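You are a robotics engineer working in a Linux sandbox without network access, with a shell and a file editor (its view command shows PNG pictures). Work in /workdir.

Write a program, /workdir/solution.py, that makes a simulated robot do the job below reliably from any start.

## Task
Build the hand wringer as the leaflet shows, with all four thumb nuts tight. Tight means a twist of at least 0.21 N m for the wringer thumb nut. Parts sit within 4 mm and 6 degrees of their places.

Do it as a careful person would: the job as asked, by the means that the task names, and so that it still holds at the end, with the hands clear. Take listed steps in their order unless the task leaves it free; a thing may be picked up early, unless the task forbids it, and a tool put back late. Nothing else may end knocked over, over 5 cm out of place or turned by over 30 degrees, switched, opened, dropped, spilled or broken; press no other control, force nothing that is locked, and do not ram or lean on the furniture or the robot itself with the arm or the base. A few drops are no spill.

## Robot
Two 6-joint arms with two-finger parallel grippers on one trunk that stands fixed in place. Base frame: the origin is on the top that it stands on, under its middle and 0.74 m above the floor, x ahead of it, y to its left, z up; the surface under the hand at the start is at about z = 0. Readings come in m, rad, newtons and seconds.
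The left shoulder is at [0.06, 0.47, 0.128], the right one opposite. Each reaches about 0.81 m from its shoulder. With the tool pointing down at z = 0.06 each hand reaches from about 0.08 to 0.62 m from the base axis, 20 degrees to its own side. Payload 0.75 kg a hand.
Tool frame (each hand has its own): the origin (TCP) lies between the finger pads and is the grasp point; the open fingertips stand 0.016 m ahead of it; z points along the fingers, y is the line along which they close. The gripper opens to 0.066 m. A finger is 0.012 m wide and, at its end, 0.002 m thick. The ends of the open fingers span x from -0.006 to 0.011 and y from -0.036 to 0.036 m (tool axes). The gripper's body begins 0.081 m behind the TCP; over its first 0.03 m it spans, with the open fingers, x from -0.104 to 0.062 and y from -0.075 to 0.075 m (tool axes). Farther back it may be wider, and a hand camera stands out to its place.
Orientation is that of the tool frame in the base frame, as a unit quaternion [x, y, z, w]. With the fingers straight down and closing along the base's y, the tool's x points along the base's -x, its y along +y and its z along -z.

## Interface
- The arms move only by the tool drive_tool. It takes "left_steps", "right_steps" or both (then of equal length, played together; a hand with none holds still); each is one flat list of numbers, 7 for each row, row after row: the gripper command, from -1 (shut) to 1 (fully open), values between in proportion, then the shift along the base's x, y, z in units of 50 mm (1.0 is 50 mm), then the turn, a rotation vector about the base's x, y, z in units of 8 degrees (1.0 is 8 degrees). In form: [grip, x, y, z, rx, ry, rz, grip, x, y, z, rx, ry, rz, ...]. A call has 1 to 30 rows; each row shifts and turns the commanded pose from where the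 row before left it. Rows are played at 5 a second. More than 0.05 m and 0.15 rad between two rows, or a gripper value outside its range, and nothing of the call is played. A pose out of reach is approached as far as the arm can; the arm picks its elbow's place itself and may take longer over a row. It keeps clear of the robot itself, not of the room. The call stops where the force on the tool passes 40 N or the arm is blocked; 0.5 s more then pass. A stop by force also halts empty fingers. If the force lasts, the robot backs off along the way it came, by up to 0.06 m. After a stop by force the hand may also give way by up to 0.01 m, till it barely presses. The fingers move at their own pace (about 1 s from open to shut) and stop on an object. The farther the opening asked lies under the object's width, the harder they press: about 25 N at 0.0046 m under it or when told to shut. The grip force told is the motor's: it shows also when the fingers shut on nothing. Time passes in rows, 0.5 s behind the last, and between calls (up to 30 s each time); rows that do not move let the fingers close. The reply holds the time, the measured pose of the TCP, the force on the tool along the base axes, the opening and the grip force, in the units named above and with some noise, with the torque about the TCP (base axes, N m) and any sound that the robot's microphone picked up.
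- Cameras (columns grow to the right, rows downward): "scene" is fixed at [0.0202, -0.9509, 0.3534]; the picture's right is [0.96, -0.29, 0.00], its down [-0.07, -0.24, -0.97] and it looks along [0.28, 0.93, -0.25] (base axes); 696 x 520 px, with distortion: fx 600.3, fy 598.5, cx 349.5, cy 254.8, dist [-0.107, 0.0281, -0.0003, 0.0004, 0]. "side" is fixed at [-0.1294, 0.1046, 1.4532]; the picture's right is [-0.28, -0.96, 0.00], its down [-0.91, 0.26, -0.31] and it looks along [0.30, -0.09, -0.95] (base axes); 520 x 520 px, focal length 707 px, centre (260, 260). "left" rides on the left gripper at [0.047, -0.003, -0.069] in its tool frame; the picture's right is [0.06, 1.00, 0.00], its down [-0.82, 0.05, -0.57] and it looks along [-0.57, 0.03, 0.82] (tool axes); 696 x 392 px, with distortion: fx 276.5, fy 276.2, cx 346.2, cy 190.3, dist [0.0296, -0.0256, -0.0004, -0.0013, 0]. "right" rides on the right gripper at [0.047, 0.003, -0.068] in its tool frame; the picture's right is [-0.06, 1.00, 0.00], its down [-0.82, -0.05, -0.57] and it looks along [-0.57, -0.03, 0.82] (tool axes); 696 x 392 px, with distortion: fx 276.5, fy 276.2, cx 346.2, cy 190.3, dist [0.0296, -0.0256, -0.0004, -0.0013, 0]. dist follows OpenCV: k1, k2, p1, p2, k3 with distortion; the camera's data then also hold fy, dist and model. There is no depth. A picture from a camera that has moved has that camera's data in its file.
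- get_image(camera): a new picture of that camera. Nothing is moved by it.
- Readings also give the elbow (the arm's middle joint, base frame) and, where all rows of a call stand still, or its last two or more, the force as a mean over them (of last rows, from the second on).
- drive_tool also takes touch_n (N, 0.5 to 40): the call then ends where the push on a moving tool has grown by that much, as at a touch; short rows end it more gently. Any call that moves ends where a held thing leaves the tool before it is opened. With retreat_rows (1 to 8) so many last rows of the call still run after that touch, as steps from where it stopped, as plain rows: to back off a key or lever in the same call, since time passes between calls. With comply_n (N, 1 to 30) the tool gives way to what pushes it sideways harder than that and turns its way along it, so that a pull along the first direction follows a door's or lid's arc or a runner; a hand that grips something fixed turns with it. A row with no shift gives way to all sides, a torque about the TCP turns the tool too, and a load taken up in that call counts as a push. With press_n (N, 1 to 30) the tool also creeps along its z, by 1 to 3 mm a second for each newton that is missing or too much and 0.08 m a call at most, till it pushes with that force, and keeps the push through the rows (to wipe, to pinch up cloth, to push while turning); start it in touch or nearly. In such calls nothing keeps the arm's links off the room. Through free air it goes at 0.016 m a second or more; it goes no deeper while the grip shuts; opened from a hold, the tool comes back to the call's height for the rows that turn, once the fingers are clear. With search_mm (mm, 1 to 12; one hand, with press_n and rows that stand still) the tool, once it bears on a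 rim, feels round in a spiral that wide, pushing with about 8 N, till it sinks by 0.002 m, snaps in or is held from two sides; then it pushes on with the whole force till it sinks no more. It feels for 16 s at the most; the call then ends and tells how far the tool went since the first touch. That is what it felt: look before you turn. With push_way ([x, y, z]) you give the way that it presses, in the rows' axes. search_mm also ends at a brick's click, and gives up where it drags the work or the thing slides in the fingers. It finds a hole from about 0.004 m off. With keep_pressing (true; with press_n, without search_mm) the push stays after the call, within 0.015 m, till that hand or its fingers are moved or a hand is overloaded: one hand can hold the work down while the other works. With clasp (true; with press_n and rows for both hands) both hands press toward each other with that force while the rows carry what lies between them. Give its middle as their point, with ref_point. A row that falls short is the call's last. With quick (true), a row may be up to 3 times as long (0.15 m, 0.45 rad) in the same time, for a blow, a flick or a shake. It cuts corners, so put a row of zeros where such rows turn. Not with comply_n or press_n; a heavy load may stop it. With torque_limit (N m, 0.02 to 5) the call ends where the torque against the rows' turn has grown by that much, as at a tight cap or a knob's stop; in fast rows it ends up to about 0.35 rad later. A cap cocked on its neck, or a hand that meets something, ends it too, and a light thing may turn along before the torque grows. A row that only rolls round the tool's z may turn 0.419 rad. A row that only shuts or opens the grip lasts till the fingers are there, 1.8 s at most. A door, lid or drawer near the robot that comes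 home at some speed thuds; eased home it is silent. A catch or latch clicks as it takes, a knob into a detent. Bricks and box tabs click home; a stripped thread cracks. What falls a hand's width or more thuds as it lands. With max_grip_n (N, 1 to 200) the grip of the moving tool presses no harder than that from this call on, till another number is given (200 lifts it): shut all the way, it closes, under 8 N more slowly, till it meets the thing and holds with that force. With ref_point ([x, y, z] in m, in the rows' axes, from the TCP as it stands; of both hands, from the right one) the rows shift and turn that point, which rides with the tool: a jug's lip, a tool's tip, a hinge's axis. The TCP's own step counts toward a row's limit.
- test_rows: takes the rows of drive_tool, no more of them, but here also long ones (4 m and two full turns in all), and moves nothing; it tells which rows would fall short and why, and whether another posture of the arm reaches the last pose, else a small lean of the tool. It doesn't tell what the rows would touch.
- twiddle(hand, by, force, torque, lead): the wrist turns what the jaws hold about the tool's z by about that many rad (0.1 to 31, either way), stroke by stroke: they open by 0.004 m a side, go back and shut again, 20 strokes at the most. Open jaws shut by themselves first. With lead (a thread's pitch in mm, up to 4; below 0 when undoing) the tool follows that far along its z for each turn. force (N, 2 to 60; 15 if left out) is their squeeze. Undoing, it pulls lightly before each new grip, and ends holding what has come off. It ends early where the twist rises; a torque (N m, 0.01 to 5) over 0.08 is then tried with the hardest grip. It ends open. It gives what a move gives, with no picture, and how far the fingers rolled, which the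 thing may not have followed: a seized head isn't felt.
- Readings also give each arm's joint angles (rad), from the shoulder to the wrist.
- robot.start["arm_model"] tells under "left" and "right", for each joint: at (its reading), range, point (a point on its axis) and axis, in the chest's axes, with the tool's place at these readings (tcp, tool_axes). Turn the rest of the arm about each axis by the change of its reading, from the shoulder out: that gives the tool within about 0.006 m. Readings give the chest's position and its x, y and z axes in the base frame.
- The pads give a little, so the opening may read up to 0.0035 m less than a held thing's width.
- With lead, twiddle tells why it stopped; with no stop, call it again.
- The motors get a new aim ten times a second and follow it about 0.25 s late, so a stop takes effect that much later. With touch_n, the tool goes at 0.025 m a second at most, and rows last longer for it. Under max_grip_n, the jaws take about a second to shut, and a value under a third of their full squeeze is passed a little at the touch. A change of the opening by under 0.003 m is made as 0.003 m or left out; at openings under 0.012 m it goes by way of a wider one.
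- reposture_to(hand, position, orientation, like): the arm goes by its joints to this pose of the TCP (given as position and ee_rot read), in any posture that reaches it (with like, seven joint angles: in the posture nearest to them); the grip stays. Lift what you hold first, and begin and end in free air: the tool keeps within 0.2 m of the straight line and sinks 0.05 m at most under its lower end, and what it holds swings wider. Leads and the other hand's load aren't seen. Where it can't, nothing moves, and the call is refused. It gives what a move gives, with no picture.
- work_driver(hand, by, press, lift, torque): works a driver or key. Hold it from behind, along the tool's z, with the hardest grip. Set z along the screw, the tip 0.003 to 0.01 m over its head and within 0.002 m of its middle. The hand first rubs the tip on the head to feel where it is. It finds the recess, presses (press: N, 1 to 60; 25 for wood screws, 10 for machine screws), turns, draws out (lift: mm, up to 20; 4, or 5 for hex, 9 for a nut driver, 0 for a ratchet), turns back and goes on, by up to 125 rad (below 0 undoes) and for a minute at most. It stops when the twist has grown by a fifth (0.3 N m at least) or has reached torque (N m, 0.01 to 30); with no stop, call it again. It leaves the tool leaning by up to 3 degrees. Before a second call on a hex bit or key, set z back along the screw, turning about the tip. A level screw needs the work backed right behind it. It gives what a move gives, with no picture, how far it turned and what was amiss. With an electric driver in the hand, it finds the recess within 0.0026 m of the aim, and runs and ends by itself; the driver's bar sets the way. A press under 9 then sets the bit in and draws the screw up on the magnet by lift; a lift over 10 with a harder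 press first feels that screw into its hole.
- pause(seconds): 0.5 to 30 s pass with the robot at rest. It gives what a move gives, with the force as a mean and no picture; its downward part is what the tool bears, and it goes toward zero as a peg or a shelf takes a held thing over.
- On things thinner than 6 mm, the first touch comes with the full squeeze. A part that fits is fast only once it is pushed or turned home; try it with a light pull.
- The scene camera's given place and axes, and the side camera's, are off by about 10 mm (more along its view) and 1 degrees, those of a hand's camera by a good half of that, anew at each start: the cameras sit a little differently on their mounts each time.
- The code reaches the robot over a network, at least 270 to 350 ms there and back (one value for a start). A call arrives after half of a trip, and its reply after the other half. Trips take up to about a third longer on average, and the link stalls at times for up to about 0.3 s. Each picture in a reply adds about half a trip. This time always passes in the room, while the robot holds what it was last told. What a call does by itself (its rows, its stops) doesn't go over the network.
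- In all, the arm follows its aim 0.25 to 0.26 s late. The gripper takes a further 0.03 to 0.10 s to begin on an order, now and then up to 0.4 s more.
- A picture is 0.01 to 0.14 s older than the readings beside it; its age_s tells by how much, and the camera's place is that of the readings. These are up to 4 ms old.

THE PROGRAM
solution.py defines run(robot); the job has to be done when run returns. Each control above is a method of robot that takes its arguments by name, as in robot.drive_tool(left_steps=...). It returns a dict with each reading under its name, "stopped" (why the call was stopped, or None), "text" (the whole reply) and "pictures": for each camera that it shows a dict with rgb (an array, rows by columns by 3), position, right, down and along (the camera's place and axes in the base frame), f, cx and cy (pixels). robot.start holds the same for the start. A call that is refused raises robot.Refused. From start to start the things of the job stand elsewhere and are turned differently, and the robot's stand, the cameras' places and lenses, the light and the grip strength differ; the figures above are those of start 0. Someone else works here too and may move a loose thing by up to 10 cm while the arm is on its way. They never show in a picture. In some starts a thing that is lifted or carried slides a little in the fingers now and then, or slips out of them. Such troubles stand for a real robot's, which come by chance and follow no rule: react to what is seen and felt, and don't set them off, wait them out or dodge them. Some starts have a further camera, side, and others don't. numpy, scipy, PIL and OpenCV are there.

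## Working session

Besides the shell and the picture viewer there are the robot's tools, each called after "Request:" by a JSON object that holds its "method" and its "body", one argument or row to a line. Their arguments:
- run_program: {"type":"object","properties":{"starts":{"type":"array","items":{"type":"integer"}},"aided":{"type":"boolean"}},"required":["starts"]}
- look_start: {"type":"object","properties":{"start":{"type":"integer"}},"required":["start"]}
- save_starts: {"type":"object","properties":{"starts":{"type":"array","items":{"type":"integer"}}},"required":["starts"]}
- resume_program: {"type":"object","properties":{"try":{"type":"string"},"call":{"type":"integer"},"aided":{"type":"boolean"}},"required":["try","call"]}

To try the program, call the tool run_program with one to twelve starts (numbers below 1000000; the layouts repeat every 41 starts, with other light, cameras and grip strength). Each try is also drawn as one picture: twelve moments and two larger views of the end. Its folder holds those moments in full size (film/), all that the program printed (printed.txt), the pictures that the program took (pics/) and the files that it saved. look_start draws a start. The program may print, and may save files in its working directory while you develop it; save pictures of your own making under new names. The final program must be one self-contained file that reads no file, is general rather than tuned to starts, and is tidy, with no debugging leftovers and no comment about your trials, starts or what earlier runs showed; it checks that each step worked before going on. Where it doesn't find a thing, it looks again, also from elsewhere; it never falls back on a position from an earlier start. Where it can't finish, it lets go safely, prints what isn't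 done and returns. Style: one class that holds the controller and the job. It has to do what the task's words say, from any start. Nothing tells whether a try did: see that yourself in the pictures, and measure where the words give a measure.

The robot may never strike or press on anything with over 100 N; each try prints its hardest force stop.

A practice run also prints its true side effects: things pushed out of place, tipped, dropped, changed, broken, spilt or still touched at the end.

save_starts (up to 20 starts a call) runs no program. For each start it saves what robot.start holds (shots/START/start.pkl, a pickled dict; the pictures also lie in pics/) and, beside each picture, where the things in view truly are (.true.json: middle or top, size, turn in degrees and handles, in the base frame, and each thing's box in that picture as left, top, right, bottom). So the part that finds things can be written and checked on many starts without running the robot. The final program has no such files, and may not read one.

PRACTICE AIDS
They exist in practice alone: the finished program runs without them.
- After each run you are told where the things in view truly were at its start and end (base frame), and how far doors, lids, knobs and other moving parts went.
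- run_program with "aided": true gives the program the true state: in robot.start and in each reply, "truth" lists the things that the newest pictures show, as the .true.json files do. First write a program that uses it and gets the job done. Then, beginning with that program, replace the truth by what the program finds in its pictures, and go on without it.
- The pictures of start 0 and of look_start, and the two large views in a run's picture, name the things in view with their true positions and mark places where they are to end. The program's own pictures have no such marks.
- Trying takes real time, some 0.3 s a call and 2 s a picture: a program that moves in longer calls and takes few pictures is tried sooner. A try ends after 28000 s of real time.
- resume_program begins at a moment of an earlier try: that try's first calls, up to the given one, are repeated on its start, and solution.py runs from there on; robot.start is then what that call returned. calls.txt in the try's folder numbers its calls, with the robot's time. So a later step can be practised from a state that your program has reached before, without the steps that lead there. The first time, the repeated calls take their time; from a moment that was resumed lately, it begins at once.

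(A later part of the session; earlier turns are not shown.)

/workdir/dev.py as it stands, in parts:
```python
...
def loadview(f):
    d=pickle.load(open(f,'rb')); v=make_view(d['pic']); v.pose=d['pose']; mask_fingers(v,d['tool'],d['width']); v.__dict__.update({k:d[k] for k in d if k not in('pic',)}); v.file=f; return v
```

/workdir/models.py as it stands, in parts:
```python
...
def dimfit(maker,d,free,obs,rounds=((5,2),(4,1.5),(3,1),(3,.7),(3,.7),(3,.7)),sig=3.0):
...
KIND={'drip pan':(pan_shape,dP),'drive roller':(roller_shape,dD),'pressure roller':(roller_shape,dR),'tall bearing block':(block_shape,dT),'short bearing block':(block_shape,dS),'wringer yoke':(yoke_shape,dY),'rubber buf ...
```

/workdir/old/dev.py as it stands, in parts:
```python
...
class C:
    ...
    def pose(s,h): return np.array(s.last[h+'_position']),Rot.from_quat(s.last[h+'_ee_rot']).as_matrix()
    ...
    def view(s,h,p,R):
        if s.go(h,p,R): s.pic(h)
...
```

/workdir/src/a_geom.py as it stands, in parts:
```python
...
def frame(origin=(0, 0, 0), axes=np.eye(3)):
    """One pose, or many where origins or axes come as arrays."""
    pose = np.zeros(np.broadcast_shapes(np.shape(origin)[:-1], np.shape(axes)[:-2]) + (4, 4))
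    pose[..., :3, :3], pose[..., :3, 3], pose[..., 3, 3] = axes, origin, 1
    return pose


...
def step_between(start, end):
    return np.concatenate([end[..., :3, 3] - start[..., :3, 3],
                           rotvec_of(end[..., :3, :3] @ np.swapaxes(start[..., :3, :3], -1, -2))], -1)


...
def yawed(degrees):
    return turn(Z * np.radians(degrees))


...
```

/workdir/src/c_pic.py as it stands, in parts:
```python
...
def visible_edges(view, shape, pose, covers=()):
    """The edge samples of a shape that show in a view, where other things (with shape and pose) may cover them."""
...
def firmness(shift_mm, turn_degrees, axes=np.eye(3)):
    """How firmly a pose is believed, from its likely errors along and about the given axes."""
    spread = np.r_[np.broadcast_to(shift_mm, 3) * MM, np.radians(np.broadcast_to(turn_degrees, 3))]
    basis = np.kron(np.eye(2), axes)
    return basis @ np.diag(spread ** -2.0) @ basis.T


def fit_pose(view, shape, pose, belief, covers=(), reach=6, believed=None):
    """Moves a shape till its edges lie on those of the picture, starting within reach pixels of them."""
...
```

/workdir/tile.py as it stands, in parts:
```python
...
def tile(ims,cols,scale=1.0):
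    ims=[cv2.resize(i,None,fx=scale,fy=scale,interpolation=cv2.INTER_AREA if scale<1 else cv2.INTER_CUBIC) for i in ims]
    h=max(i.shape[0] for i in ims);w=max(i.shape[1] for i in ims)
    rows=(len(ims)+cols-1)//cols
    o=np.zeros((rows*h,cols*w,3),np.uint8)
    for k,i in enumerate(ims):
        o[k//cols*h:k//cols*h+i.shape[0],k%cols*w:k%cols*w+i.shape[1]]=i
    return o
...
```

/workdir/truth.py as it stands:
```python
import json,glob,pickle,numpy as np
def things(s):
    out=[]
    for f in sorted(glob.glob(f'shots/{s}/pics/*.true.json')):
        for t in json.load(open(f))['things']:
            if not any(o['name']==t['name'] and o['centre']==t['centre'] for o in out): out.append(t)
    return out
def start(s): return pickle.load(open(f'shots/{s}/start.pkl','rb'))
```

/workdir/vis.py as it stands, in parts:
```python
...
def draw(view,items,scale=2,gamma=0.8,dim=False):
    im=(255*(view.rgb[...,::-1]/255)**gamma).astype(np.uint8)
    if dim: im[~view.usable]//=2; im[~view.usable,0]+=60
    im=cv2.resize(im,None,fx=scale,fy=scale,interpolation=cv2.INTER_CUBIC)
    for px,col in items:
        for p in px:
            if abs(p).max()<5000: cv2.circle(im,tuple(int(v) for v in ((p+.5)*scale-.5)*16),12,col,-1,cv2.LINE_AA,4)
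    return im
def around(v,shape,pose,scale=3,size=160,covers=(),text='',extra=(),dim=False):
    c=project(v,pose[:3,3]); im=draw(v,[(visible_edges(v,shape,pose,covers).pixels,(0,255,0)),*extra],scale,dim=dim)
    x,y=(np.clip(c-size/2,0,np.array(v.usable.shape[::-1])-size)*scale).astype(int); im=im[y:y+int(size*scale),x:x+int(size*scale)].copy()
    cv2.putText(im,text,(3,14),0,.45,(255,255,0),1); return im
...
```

Request:
{"method": "run_program", "body": {
  "starts": [8,4],
  "aided": true
}}

```text
start 8: the program ran to its end; ended at 229 s after 129 calls; force stops 0; side effects: none; picture: runs/009_start8/film.png
truly, at the start (base frame, m): drip pan middle [0.227, 0.001, 0.018], turned 40.0 degrees; drive roller middle [0.327, 0.277, 0.05], turned -90.0 degrees; pressure roller middle [0.247, 0.29, 0.05], turned -90.0 degrees; tall bearing block middle [0.423, -0.231, 0.029], turned -14.0 degrees; short bearing block middle [0.334, -0.38, 0.019], turned 162.0 degrees; tall bearing block middle [0.509, -0.292, 0.029], turned 90.0 degrees; short bearing block middle [0.438, -0.365, 0.019], turned -90.0 degrees; wringer yoke middle [0.48, 0.349, 0.019], turned -73.0 degrees; rubber buffer middle [0.511, -0.386, 0.019], turned -167.0 degrees; rubber buffer middle [0.297, -0.214, 0.019], turned -70.0 degrees; rubber buffer middle [0.289, -0.143, 0.019], turned 131.0 degrees; rubber buffer middle [0.383, -0.319, 0.019], turned -21.0 degrees; wringer thumb nut middle [0.489, -0.243, 0.017], turned 103.0 degrees; wringer thumb nut middle [0.462, -0.405, 0.017], turned 163.0 degrees; wringer thumb nut middle [0.351, -0.209, 0.017], turned -94.0 degrees; wringer thumb nut middle [0.227, -0.374, 0.017], turned 83.0 degrees
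truly, at the end (base frame, m): drip pan middle [0.227, 0.001, 0.018], turned 40.0 degrees; drive roller middle [0.327, 0.277, 0.05], turned -90.0 degrees; pressure roller middle [0.247, 0.29, 0.05], turned -90.0 degrees; tall bearing block middle [0.423, -0.231, 0.029], turned -14.0 degrees; short bearing block middle [0.334, -0.38, 0.019], turned 162.0 degrees; tall bearing block middle [0.509, -0.292, 0.029], turned 90.0 degrees; short bearing block middle [0.438, -0.365, 0.019], turned -90.0 degrees; wringer yoke middle [0.48, 0.349, 0.019], turned -73.0 degrees; rubber buffer middle [0.511, -0.386, 0.019], turned -167.0 degrees; rubber buffer middle [0.297, -0.214, 0.019], turned -70.0 degrees; rubber buffer middle [0.289, -0.143, 0.019], turned 131.0 degrees; rubber buffer middle [0.383, -0.319, 0.019], turned -21.0 degrees; wringer thumb nut middle [0.489, -0.243, 0.017], turned 103.0 degrees; wringer thumb nut middle [0.462, -0.405, 0.017], turned 163.0 degrees; wringer thumb nut middle [0.351, -0.209, 0.017], turned -94.0 degrees; wringer thumb nut middle [0.227, -0.374, 0.017], turned 83.0 degrees
.1  2.2] [ 9.3  0.5 -9.6 -3.3 -3.   2.9] [ 1.  1. -1. -1. -1.  1.] 
   r t=150 rows 4 err [0.  0.1 0.5] [ 0.4  0.7 -2.7 -0.7  2.6  0.3] [ 1. -1.  1. -1. -1. -1.] 
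   r t=154 rows 9 err [ 2.1 -3.5 -1.7] [-8.6  3.7 -0.1 -1.2 -0.3 -2.1] [-1.  1. -1. -1. -1. -1.] 
   r t=157 rows 6 err [-0.7  2.2  1.5] [ 2.  -0.9 -4.4  7.8  2.1 -4.5] [ 1. -1.  1. -1. -1. -1.] 
   r t=160 rows 6 err [ 1.4 -0.4  0.2] [-1.2  1.5 -3.3 -1.5 -1.2 -0.7] [-1. -1.  1.  1.  1. -1.] 
   r t=163 rows 6 err [0.3 1.  0.2] [ 3.8  3.4 -3.6 -1.6  2.5  4. ] [ 1. -1.  1. -1. -1. -1.] 
   r t=167 rows 9 err [-0.8 -1.6 -1.2] [-2.4 -0.9  5.3 -1.1 -0.4 -2.4] [-1.  1. -1.  1.  1.  1.] 
   r t=170 rows 9 err [0.2 1.6 1.2] [ 2.1  1.7 -7.2  2.7  6.2  0.4] [ 1. -1.  1. -1. -1. -1.] 
   r t=173 rows 4 err [-0.8 -2.9 -0.8] [-6.2 -2.   6.5 -0.6 -1.  -1.7] [-1.  1. -1.  1.  1. -1.] 
   r t=176 rows 6 err [ 0.9  1.9 -0.1] [ 4.5  5.3 -6.4 -1.5  2.9  1. ] [ 1. -1.  1. -1. -1. -1.] 
   r t=179 rows 5 err [-0.2 -1.9 -1.3] [-4.3  2.4  0.6  1.7  2.  -3.6] [-1.  1. -1.  1.  1. -1.] 
   r t=182 rows 5 err [ 0.9 -1.1  1. ] [-2.2 -3.2  2.  -3.1 -5.9  3.1] [-0.2 -1.   1.  -1.  -1.   1. ] 
   r t=185 rows 7 err [-2.5  2.4 -0.3] [10.2  2.1 -1.9 -1.7  2.3  8.1] [ 1.  1. -1.  1.  1.  1.] 
   r t=188 rows 6 err [ 0.9  0.6 -0.7] [-1.2 -0.   2.7 -1.6 -9.6  3.1] [ 1.  1.  1. -1. -1.  1.] 
   r t=192 rows 9 err [ 0.1 -0.9  0.2] [-4.4  3.8 -5.1  4.  11.7 -2.9] [-1.  1. -1.  1.  1.  1.] 
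   r t=194 rows 6 err [-0.9  2.1  1.5] [ 4.4 -1.2 -3.4  0.  -1.  -0.3] [ 1. -1.  1. -1. -1.  1.] 
   r t=198 rows 9 err [ 1.4 -1.1  0. ] [-2.9  0.8 -1.6 -1.9 -2.4 -3. ] [-1. -1.  1.  1.  1. -1.] 
   r t=202 rows 9 err [0.2 1.2 0.7] [ 2.2  1.1 -3.9  1.2  2.6  0.7] [ 1. -1.  1. -1. -1. -1.] 
   r t=205 rows 9 err [-1.2 -1.3 -2. ] [-0.8 -0.1  6.8 -2.2 -0.9 -2.3] [-1.  1. -1.  1.  1.  1.] 
   r t=209 rows 9 err [0.1 1.6 0.9] [ 1.1 -0.1 -3.   4.2 -0.5 -3.2] [ 1. -1.  1. -1. -1. -1.] 
   r t=213 rows 9 err [-0.8 -2.  -0.7] [-4.9  1.4  0.8 -0.2  4.1 -2.5] [-1.  1. -1.  1.  1.  1.] 
   r t=217 rows 9 err [1.6 1.  1.1] [-0.1  3.4 -8.4  4.6  4.1 -7.7] [ 1. -1.  1. -1. -1. -1.] 
   r t=220 rows 6 err [-1.7  1.  -1. ] [ 4.7  2.5  0.4 -0.8  2.6  0.1] [ 1.  1. -1.  1.  1.  1.] 
   r t=223 rows 6 err [0.4 0.8 0.8] [ 1.7 -0.7 -1.5 -2.8 -1.5  3. ] [ 1. -1.  1. -1. -1. -1.] 
   r t=226 rows 7 err [ 1.2 -1.3  0.9] [-6.2  0.4 -3.9 -1.9  3.6 -7.4] [-1. -1.  1.  1.  1. -1.] 
   r t=229 rows 6 err [0.2 0.8 0.2] [-0.4  4.4 -3.8  2.4  0.9  4. ] [ 1. -1.  1. -1. -1.  1.]

start 4: the program ran to its end; ended at 243 s after 130 calls; force stops 0; side effects: none; picture: runs/009_start4/film.png
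truly, at the start (base frame, m): drip pan middle [0.224, -0.001, 0.018], turned 172.0 degrees; drive roller middle [0.327, 0.227, 0.05], turned -90.0 degrees; pressure roller middle [0.247, 0.24, 0.05], turned -90.0 degrees; tall bearing block middle [0.242, -0.2, 0.029], turned 9.0 degrees; short bearing block middle [0.317, -0.286, 0.019], turned -92.0 degrees; tall bearing block middle [0.403, -0.519, 0.014], turned -59.0 degrees; short bearing block middle [0.488, -0.446, 0.019], turned -164.0 degrees; wringer yoke middle [0.514, 0.283, 0.019], turned 146.0 degrees; rubber buffer middle [0.201, -0.428, 0.019], turned -175.0 degrees; rubber buffer middle [0.192, -0.082, 0.019], turned -115.0 degrees; rubber buffer middle [0.479, -0.363, 0.019], turned -135.0 degrees; rubber buffer middle [0.406, -0.393, 0.019], turned -170.0 degrees; wringer thumb nut middle [0.179, -0.227, 0.012], turned 107.0 degrees; wringer thumb nut middle [0.297, -0.161, 0.017], turned -12.0 degrees; wringer thumb nut middle [0.419, -0.329, 0.017], turned 31.0 degrees; wringer thumb nut middle [0.349, -0.359, 0.017], turned 112.0 degrees
truly, at the end (base frame, m): drip pan middle [0.224, -0.001, 0.018], turned 172.0 degrees; drive roller middle [0.327, 0.227, 0.05], turned -90.0 degrees; pressure roller middle [0.247, 0.24, 0.05], turned -90.0 degrees; tall bearing block middle [0.242, -0.2, 0.029], turned 9.0 degrees; short bearing block middle [0.317, -0.286, 0.019], turned -92.0 degrees; tall bearing block middle [0.403, -0.519, 0.014], turned -59.0 degrees; short bearing block middle [0.488, -0.446, 0.019], turned -164.0 degrees; wringer yoke middle [0.514, 0.283, 0.019], turned 146.0 degrees; rubber buffer middle [0.201, -0.428, 0.019], turned -175.0 degrees; rubber buffer middle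 [0.192, -0.082, 0.019], turned -115.0 degrees; rubber buffer middle [0.479, -0.363, 0.019], turned -135.0 degrees; rubber buffer middle [0.406, -0.393, 0.019], turned -170.0 degrees; wringer thumb nut middle [0.179, -0.227, 0.012], turned 107.0 degrees; wringer thumb nut middle [0.297, -0.161, 0.017], turned -12.0 degrees; wringer thumb nut middle [0.419, -0.329, 0.017], turned 31.0 degrees; wringer thumb nut middle [0.349, -0.359, 0.017], turned 112.0 degrees
  7.5] [ 1.  1. -1. -1. -1.  1.] 
   r t=162 rows 4 err [-0.3  1.1 -0.7] [ 1.8  2.9 -2.1  0.3 -1.2  6. ] [ 1. -1.  1. -1. -1. -1.] 
   r t=165 rows 4 err [2.7 0.4 2.6] [ -4.3   2.  -12.3  -1.5   8.7  -2.5] [-1. -1.  1. -1. -1. -1.] 
   r t=168 rows 6 err [ 0.4 -0.5 -0.9] [-3.5  0.4  2.2  2.9 -3.2 -3.2] [ 1. -1.  1. -1. -1.  1.] 
   r t=171 rows 6 err [-0.5 -5.  -2.2] [-8.9 -3.8 13.2 -6.  -5.1 -6.1] [-1.  1. -1.  1.  1. -1.] 
   r t=174 rows 6 err [ 1.6 -0.2  0.5] [-6.  -1.  -0.8  2.1 -4.8 -3.8] [ 1. -1.  1. -1. -1.  1.] 
   r t=177 rows 9 err [-0.7  2.4  0.8] [ 3.  -1.  -0.7  5.9  6.4  3.8] [-1.  1. -1.  1.  1. -1.] 
   r t=180 rows 4 err [1.6 0.9 0.4] [ 3.9  6.  -8.4 -1.1  6.1  4. ] [-1. -1.  1.  1. -1. -1.] 
   r t=184 rows 9 err [-0.6  0.9  0.4] [ 3.  -4.   5.  -2.  -3.5  3.2] [ 1.  1. -1. -1.  1. -1.] 
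   r t=187 rows 5 err [ 1.3 -0.4 -0.2] [-1.3  4.6 -5.7 -0.2  2.3 -7.7] [-1. -1.  1.  1. -1.  1.] 
   r t=190 rows 7 err [-1.   0.9 -1.7] [ 7.4  1.1  5.5 -0.6 -5.9  9.6] [ 1. -1.  1.  1.  1.  1.] 
   r t=192 rows 4 err [ 0.1 -0.5 -0.6] [-7.2  0.9  1.2  3.1 -2.6 -7.4] [ 1. -1.  1. -1. -1.  1.] 
   r t=196 rows 10 err [-0.2 -3.4  0.3] [-2.6 -8.3 11.7 -1.7 -0.1 -5.4] [ 1.  1. -1.  1.  1.  1.] 
   r t=199 rows 6 err [-0.2  1.3  2.3] [ 1.5 -0.8 -6.8 -1.3  4.2  0.8] [ 1. -1.  1. -1. -1. -1.] 
   r t=205 rows 18 err [ 1.6  0.4 -0.3] [  1.4  -3.4   5.4  -1.  -15.7   2.8] [-1.  1. -1.  1. -1.  1.] 
   r t=208 rows 5 err [ 0.   1.  -0.9] [ 5.4  4.  -3.3 -8.1  2.8  8.9] [ 1. -1.  1. -1. -1. -1.] 
   r t=211 rows 5 err [-0.  -1.1 -0.7] [-1.7  3.6 -2.6 -3.   4.2 -5.5] [-1.  1. -1.  1.  1.  1.] 
   r t=215 rows 9 err [-0.2 -1.4  0.7] [-6.1 -3.2  0.5  5.2  1.9 -3.4] [ 1. -1.  1. -1. -1. -1.] 
   r t=218 rows 8 err [ 0.3 -0.6 -0.6] [-2.3  1.9  0.4 -0.1  0.9 -2.3] [ 1.  1. -1.  1.  1.  1.] 
   r t=221 rows 6 err [1.  0.6 0.8] [-2.5  1.2 -4.1 -0.8  2.4 -2. ] [ 1. -1.  1. -1. -1.  1.] 
   r t=225 rows 12 err [-0.7  1.5 -0.9] [ 4.1  3.6 -1.3  0.7 -1.9  2. ] [-1.  1. -1.  1. -1.  1.] 
   r t=229 rows 9 err [-0.4  1.1  0.5] [ 2.   1.3 -3.7  0.9  2.   1. ] [ 1. -1.  1. -1. -1. -1.] 
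   r t=233 rows 11 err [1.3 0.9 0.9] [  0.2   5.5 -10.6   2.3   8.7  -3.3] [-1.  1. -1.  1. -1. -1.] 
   r t=237 rows 9 err [-0.6  0.6  0.9] [ 0.4 -4.5  2.2  4.  -1.9 -1.9] [ 1. -1.  1. -1. -1. -1.] 
   r t=240 rows 4 err [-2.4  0.6 -1.3] [ 2.6 -2.5  8.9  2.  -3.4 -2.4] [-1.  1. -1.  1.  1. -1.] 
   r t=243 rows 6 err [ 1.9 -0.3 -0.4] [ -7.9   5.2  -4.5   5.7  -2.8 -11.9] [ 1. -1.  1. -1. -1. -1.]
```

```bash
cd /workdir; grep -v '^   ' runs/009_start8/printed.txt runs/009_start4/printed.txt; head -c 600 runs/009_start8/calls.txt; cat > u8.py <<'E'
from dev import *
import sys
fs=sorted(glob.glob('runs/%s/view*.pkl'%sys.argv[1])); a,b=int(sys.argv[2]),int(sys.argv[3]); ims=[]
for f in fs[a:b]:
    v=loadview(f); im=draw(v,[],1); cv2.putText(im,f[-7:-4],(5,25),0,1,(0,255,255),2); ims.append(im)
cv2.imwrite('v/a.png',tile(ims,6,.45))
E
python u8.py 009_start8 0 48
```

```text
runs/009_start8/printed.txt:cpu 18.09256286 [ 0.425 -0.003  0.009] -0.11619318579668216 9
runs/009_start8/printed.txt:left [ 0.  -0.1 -0.2 -0.8 -1.   0.9] [ 0.  -0.2 -0.3] [-6.1  3.3  9.9]
runs/009_start8/printed.txt:right [ 0.2  0.  -0.1 -1.3  0.1  0.3] [ 0.4  0.2 -0.9] [-1.6 -0.2  3.7]
runs/009_start8/printed.txt:chi [1.5 0.5 0.6 1.5 1.  0.6 0.2 0.4 2.4]
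runs/009_start4/printed.txt:cpu 20.390369863 [ 0.425 -0.054  0.009] -0.41207559907228614 10
runs/009_start4/printed.txt:left [ 0.7 -0.7  0.8 -3.5 -2.2  1.8] [-0.1  0.2 -0.8] [ 5.1  0.2 -5.5]
runs/009_start4/printed.txt:right [-0.8 -0.2  0.4  0.2  0.6  2.8] [-0.9  0.4 -0.9] [  8.9  -1.3 -16. ]
runs/009_start4/printed.txt:chi [0.5 0.6 2.1 0.5 0.4 2.2 1.9 1.9 0.8 0.5]
1 2.0 s drive_tool
2 4.8 s drive_tool
3 5.2 s get_image
4 7.5 s drive_tool
5 7.8 s get_image
6 10.1 s drive_tool
7 10.5 s get_image
8 13.2 s drive_tool
9 13.6 s get_image
10 16.9 s drive_tool
11 17.3 s get_image
12 19.6 s drive_tool
13 20.0 s get_image
14 24.8 s drive_tool
15 28.0 s drive_tool
16 28.4 s get_image
17 30.7 s drive_tool
18 31.1 s get_image
19 33.6 s drive_tool
20 33.9 s get_image
21 37.0 s drive_tool
22 37.4 s get_image
23 39.1 s drive_tool
24 39.5 s get_image
25 59.3 s drive_tool
26 59.6 s get_image
27 62.5 s drive_tool
28 62.9 s get_image
29 66.1 s drive_tool
30 66.5 s get_imag
```

View /workdir/v/a.png

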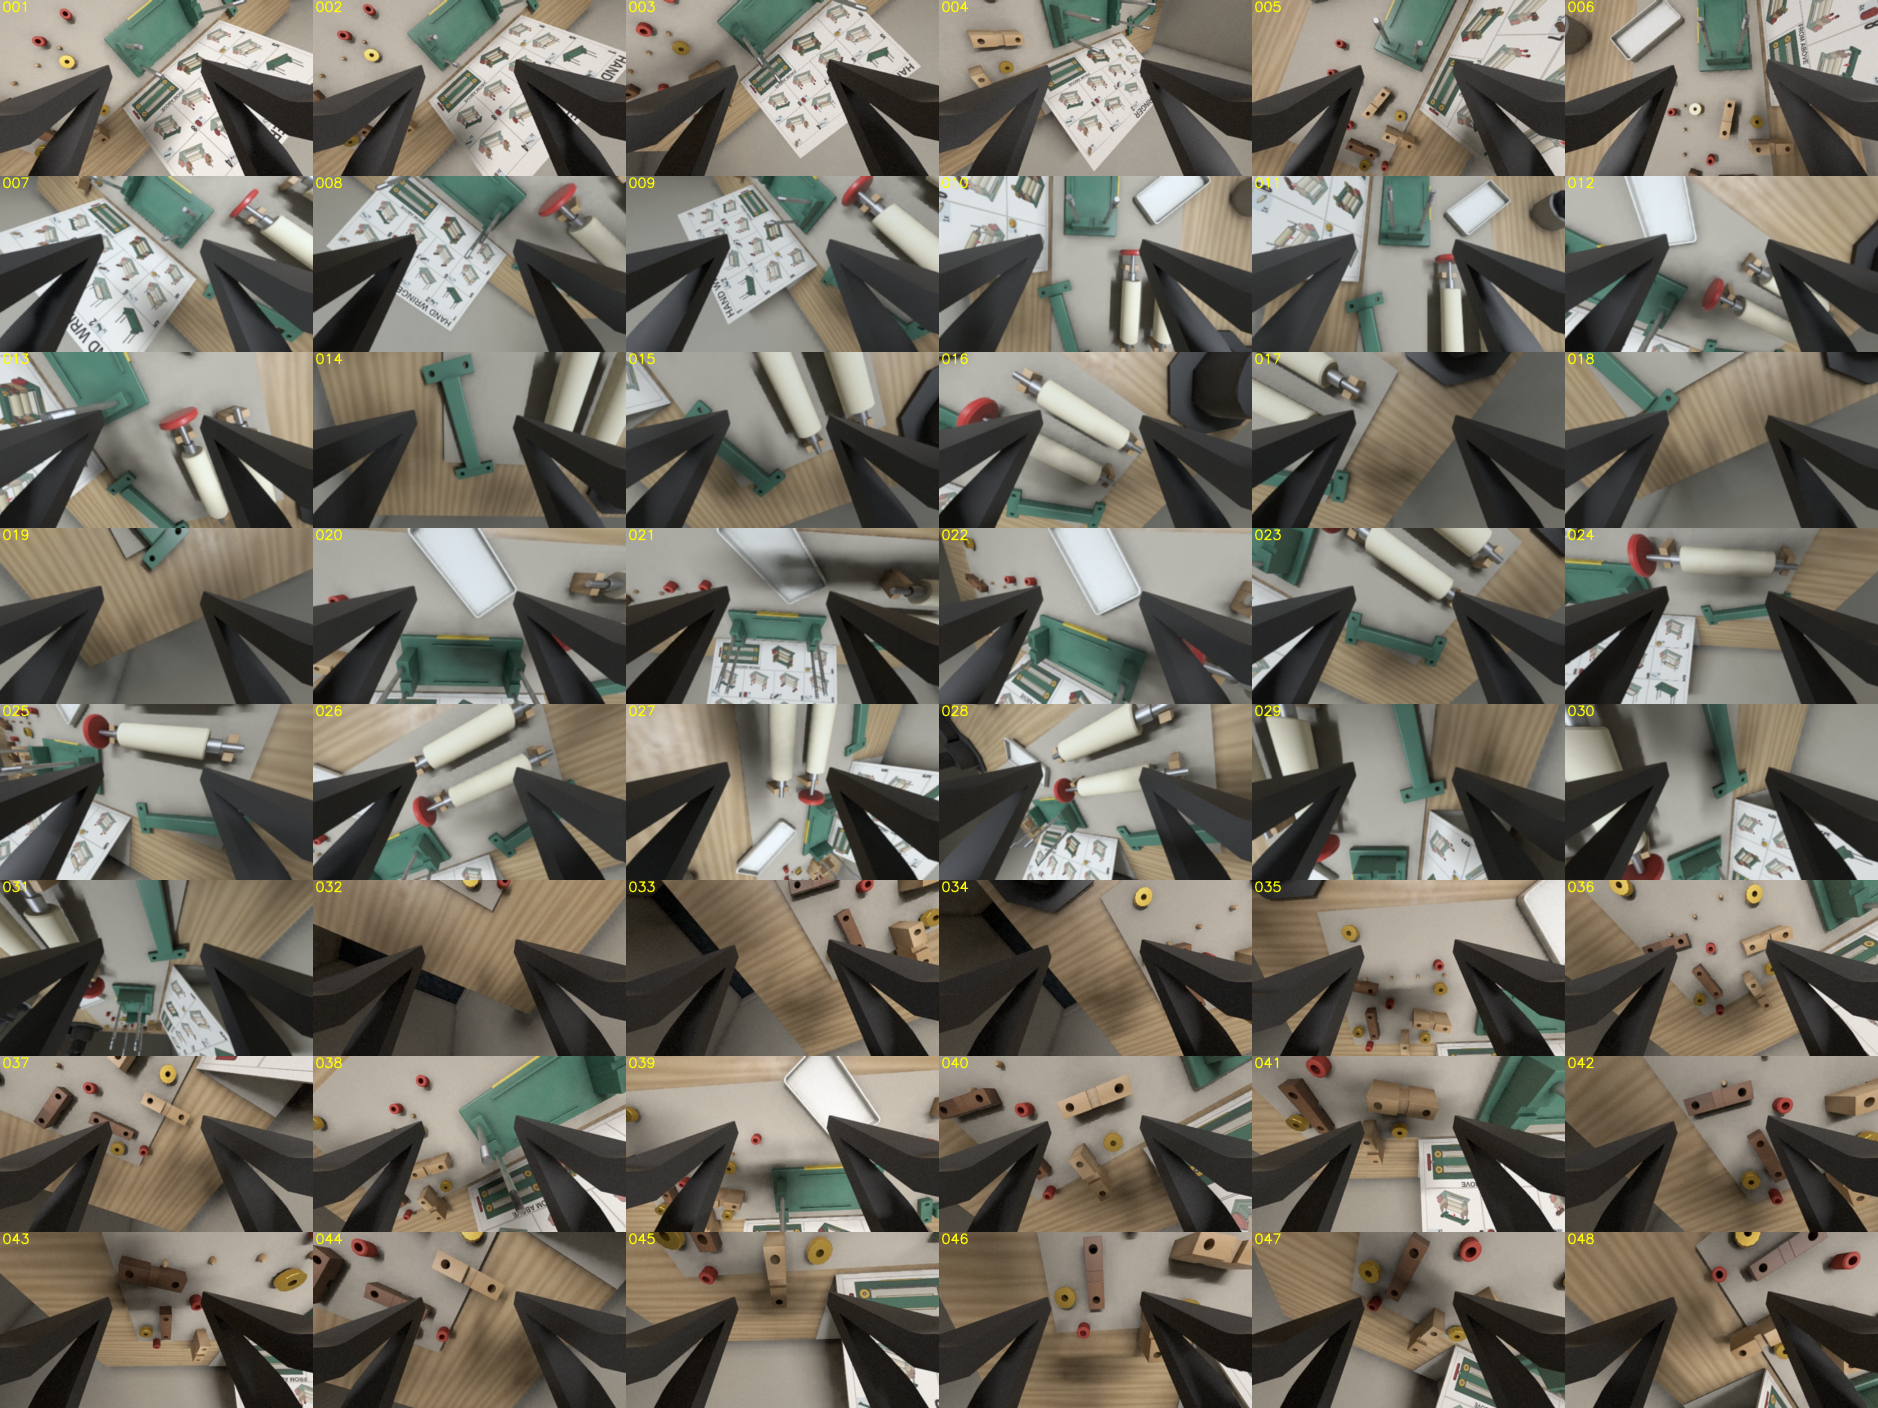

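```bash
cd /workdir; cat >> models.py <<'E'
def true_pose(t):
    R=yawed(t['yaw']+90); c=np.array(t['centre'])
    if t['name']=='drive roller': c=c+R[:,1]*.013
    return frame(c,R)
E
cat > u9.py <<'E'
from models import *
from dev import loadview
from truth import things
import sys
runs={'009_start8':8,'009_start4':4}
V={r:[loadview(f) for f in sorted(glob.glob('runs/%s/view*.pkl'%r))[11:]] for r in runs}
FREE={'drip pan':['x','y','w','f','t'],'drive roller':['r','l','cr','cl','jr','j1','wr','w0','w1'],'pressure roller':['r','l','cr','cl','jr','j0','j1'],'tall bearing block':['l','w','h','nx','nt','nb','hx','hr'],
'short bearing block':['l','w','h','nx','nb','hx','hr'],'wringer yoke':['x','yi','yo','ez','bw','bl','b0','b1','hx','hy','hr'],'rubber buffer':['r','h','hr'],'wringer thumb nut':['r','h','t','ur','hr']}
ims=[]
for name in (sys.argv[1:] or FREE):
    maker,d=KIND[name]; S=maker(d); obs=[]
    for r,s in runs.items():
        T=things(s); others=[Record(shape=KIND[t['name']][0](KIND[t['name']][1]),pose=true_pose(t)) for t in T]
        for t,o in zip(T,others):
            if t['name']!=name or (t['tilt']>2 and 'roller' not in name): continue
            for v in V[r]:
                P=true_pose(t); cov=[x for x in others if x is not o]+[Record(shape=STATION,pose=v.station),Record(shape=FIXTURES,pose=v.station)]
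                if np.linalg.norm(P[:3,3]-v.pose[:3,3])>(.36 if t['size'][0]>.1 else .24) or visible_edges(v,S,P,cov).share<.6: continue
                bel=firmness((4,4,1),(.5,.5,2) if 'roller' not in name else (.5,.1,2))
                f=max((fit_pose(v,S,P,bel,cov,k) for k in (5,8,11)),key=lambda f:f.support)
                if f.support>.35: obs.append(Record(view=v,pose=f.pose,believed=P,belief=bel,covers=cov))
    print(name,end=' ')
    d=dimfit(maker,d,FREE[name],obs,rounds=((8,3),(6,2.5),(5,2),(4,1.5),(3,1),(3,.7),(3,.7),(3,.7)),sig=4)
    E=np.array([step_between(o.believed,o.pose)[:3]*1e3 for o in obs]); print('    offset mean',E.mean(0).round(1),'sd',E.std(0).round(1))
    S=maker(d); obs.sort(key=lambda o:np.linalg.norm(o.pose[:3,3]-o.view.pose[:3,3]))
    big=S.high[1]>.05
    for o in obs[:4]:
        size=340 if big else 170 if 'block' in name else 85
        ims.append(cv2.resize(around(o.view,S,o.pose,440/size,size,o.covers,'%.2f'%o.fit.support),(440,440)))
cv2.imwrite('v/a.png',tile(ims[:16],4)); cv2.imwrite('v/b.png',tile(ims[16:] or ims,4))
E
python u9.py
```

```text
drip pan n 7 support 0.527 x=42.90(0.19) y=86.96(0.37) w=2.78(0.08) f=-6.68(0.71) t=5.11(0.65)
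    offset mean [ 2.3 -1.4  0. ] sd [1.5 0.9 0.6]
drive roller n 8 support 0.572 r=19.83(0.07) l=71.77(0.34) cr=9.00(0.17) cl=87.10(0.35) jr=4.86(0.17) j1=111.85(0.47) wr=28.80(0.19) w0=127.01(0.37) w1=138.56(0.38)
    offset mean [ 3.7 -1.2  0.1] sd [0.6 0.7 0.4]
pressure roller n 8 support 0.627 r=19.91(0.06) l=74.99(0.34) cr=9.09(0.20) cl=86.91(0.31) jr=4.89(0.15) j0=111.66(0.46) j1=112.11(0.52)
    offset mean [ 3.5 -1.5 -0. ] sd [0.5 0.8 0.5]
tall bearing block n 23 support 0.783 l=39.92(0.08) w=9.92(0.03) h=20.23(0.08) nx=5.79(0.05) nt=5.58(0.12) nb=5.39(0.32) hx=28.05(0.07) hr=4.62(0.03)
    offset mean [ 0.3 -2.4  0. ] sd [0.6 0.4 0.5]
short bearing block n 21 support 0.829 l=40.00(0.09) w=9.96(0.04) h=9.67(0.07) nx=6.19(0.17) nb=5.39(0.36) hx=28.10(0.08) hr=4.64(0.04)
    offset mean [-0.5 -2.5  0. ] sd [1.1 1.  0.4]
wringer yoke n 11 support 0.73 x=40.00(4.00) yi=85.53(0.15) yo=111.19(0.19) ez=-0.69(0.23) bw=14.00(4.00) bl=88.57(0.49) b0=-9.26(0.28) b1=8.64(0.24) hx=28.08(0.11) hy=98.47(0.18) hr=4.58(0.07)
    offset mean [ 3.6 -2.7  0.4] sd [0.7 1.5 0.3]
rubber buffer n 40 support 0.748 r=8.89(0.03) h=8.37(0.07) hr=4.36(0.05)
    offset mean [ 0.3 -2.   0. ] sd [1.  0.6 0.2]
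wringer thumb nut n 46 support 0.808 r=13.43(0.07) h=7.03(0.76) t=10.87(0.14) ur=8.00(4.00) hr=4.23(0.04)
    offset mean [-0.2 -2.7 -0. ] sd [0.9 1.  0.3]
```

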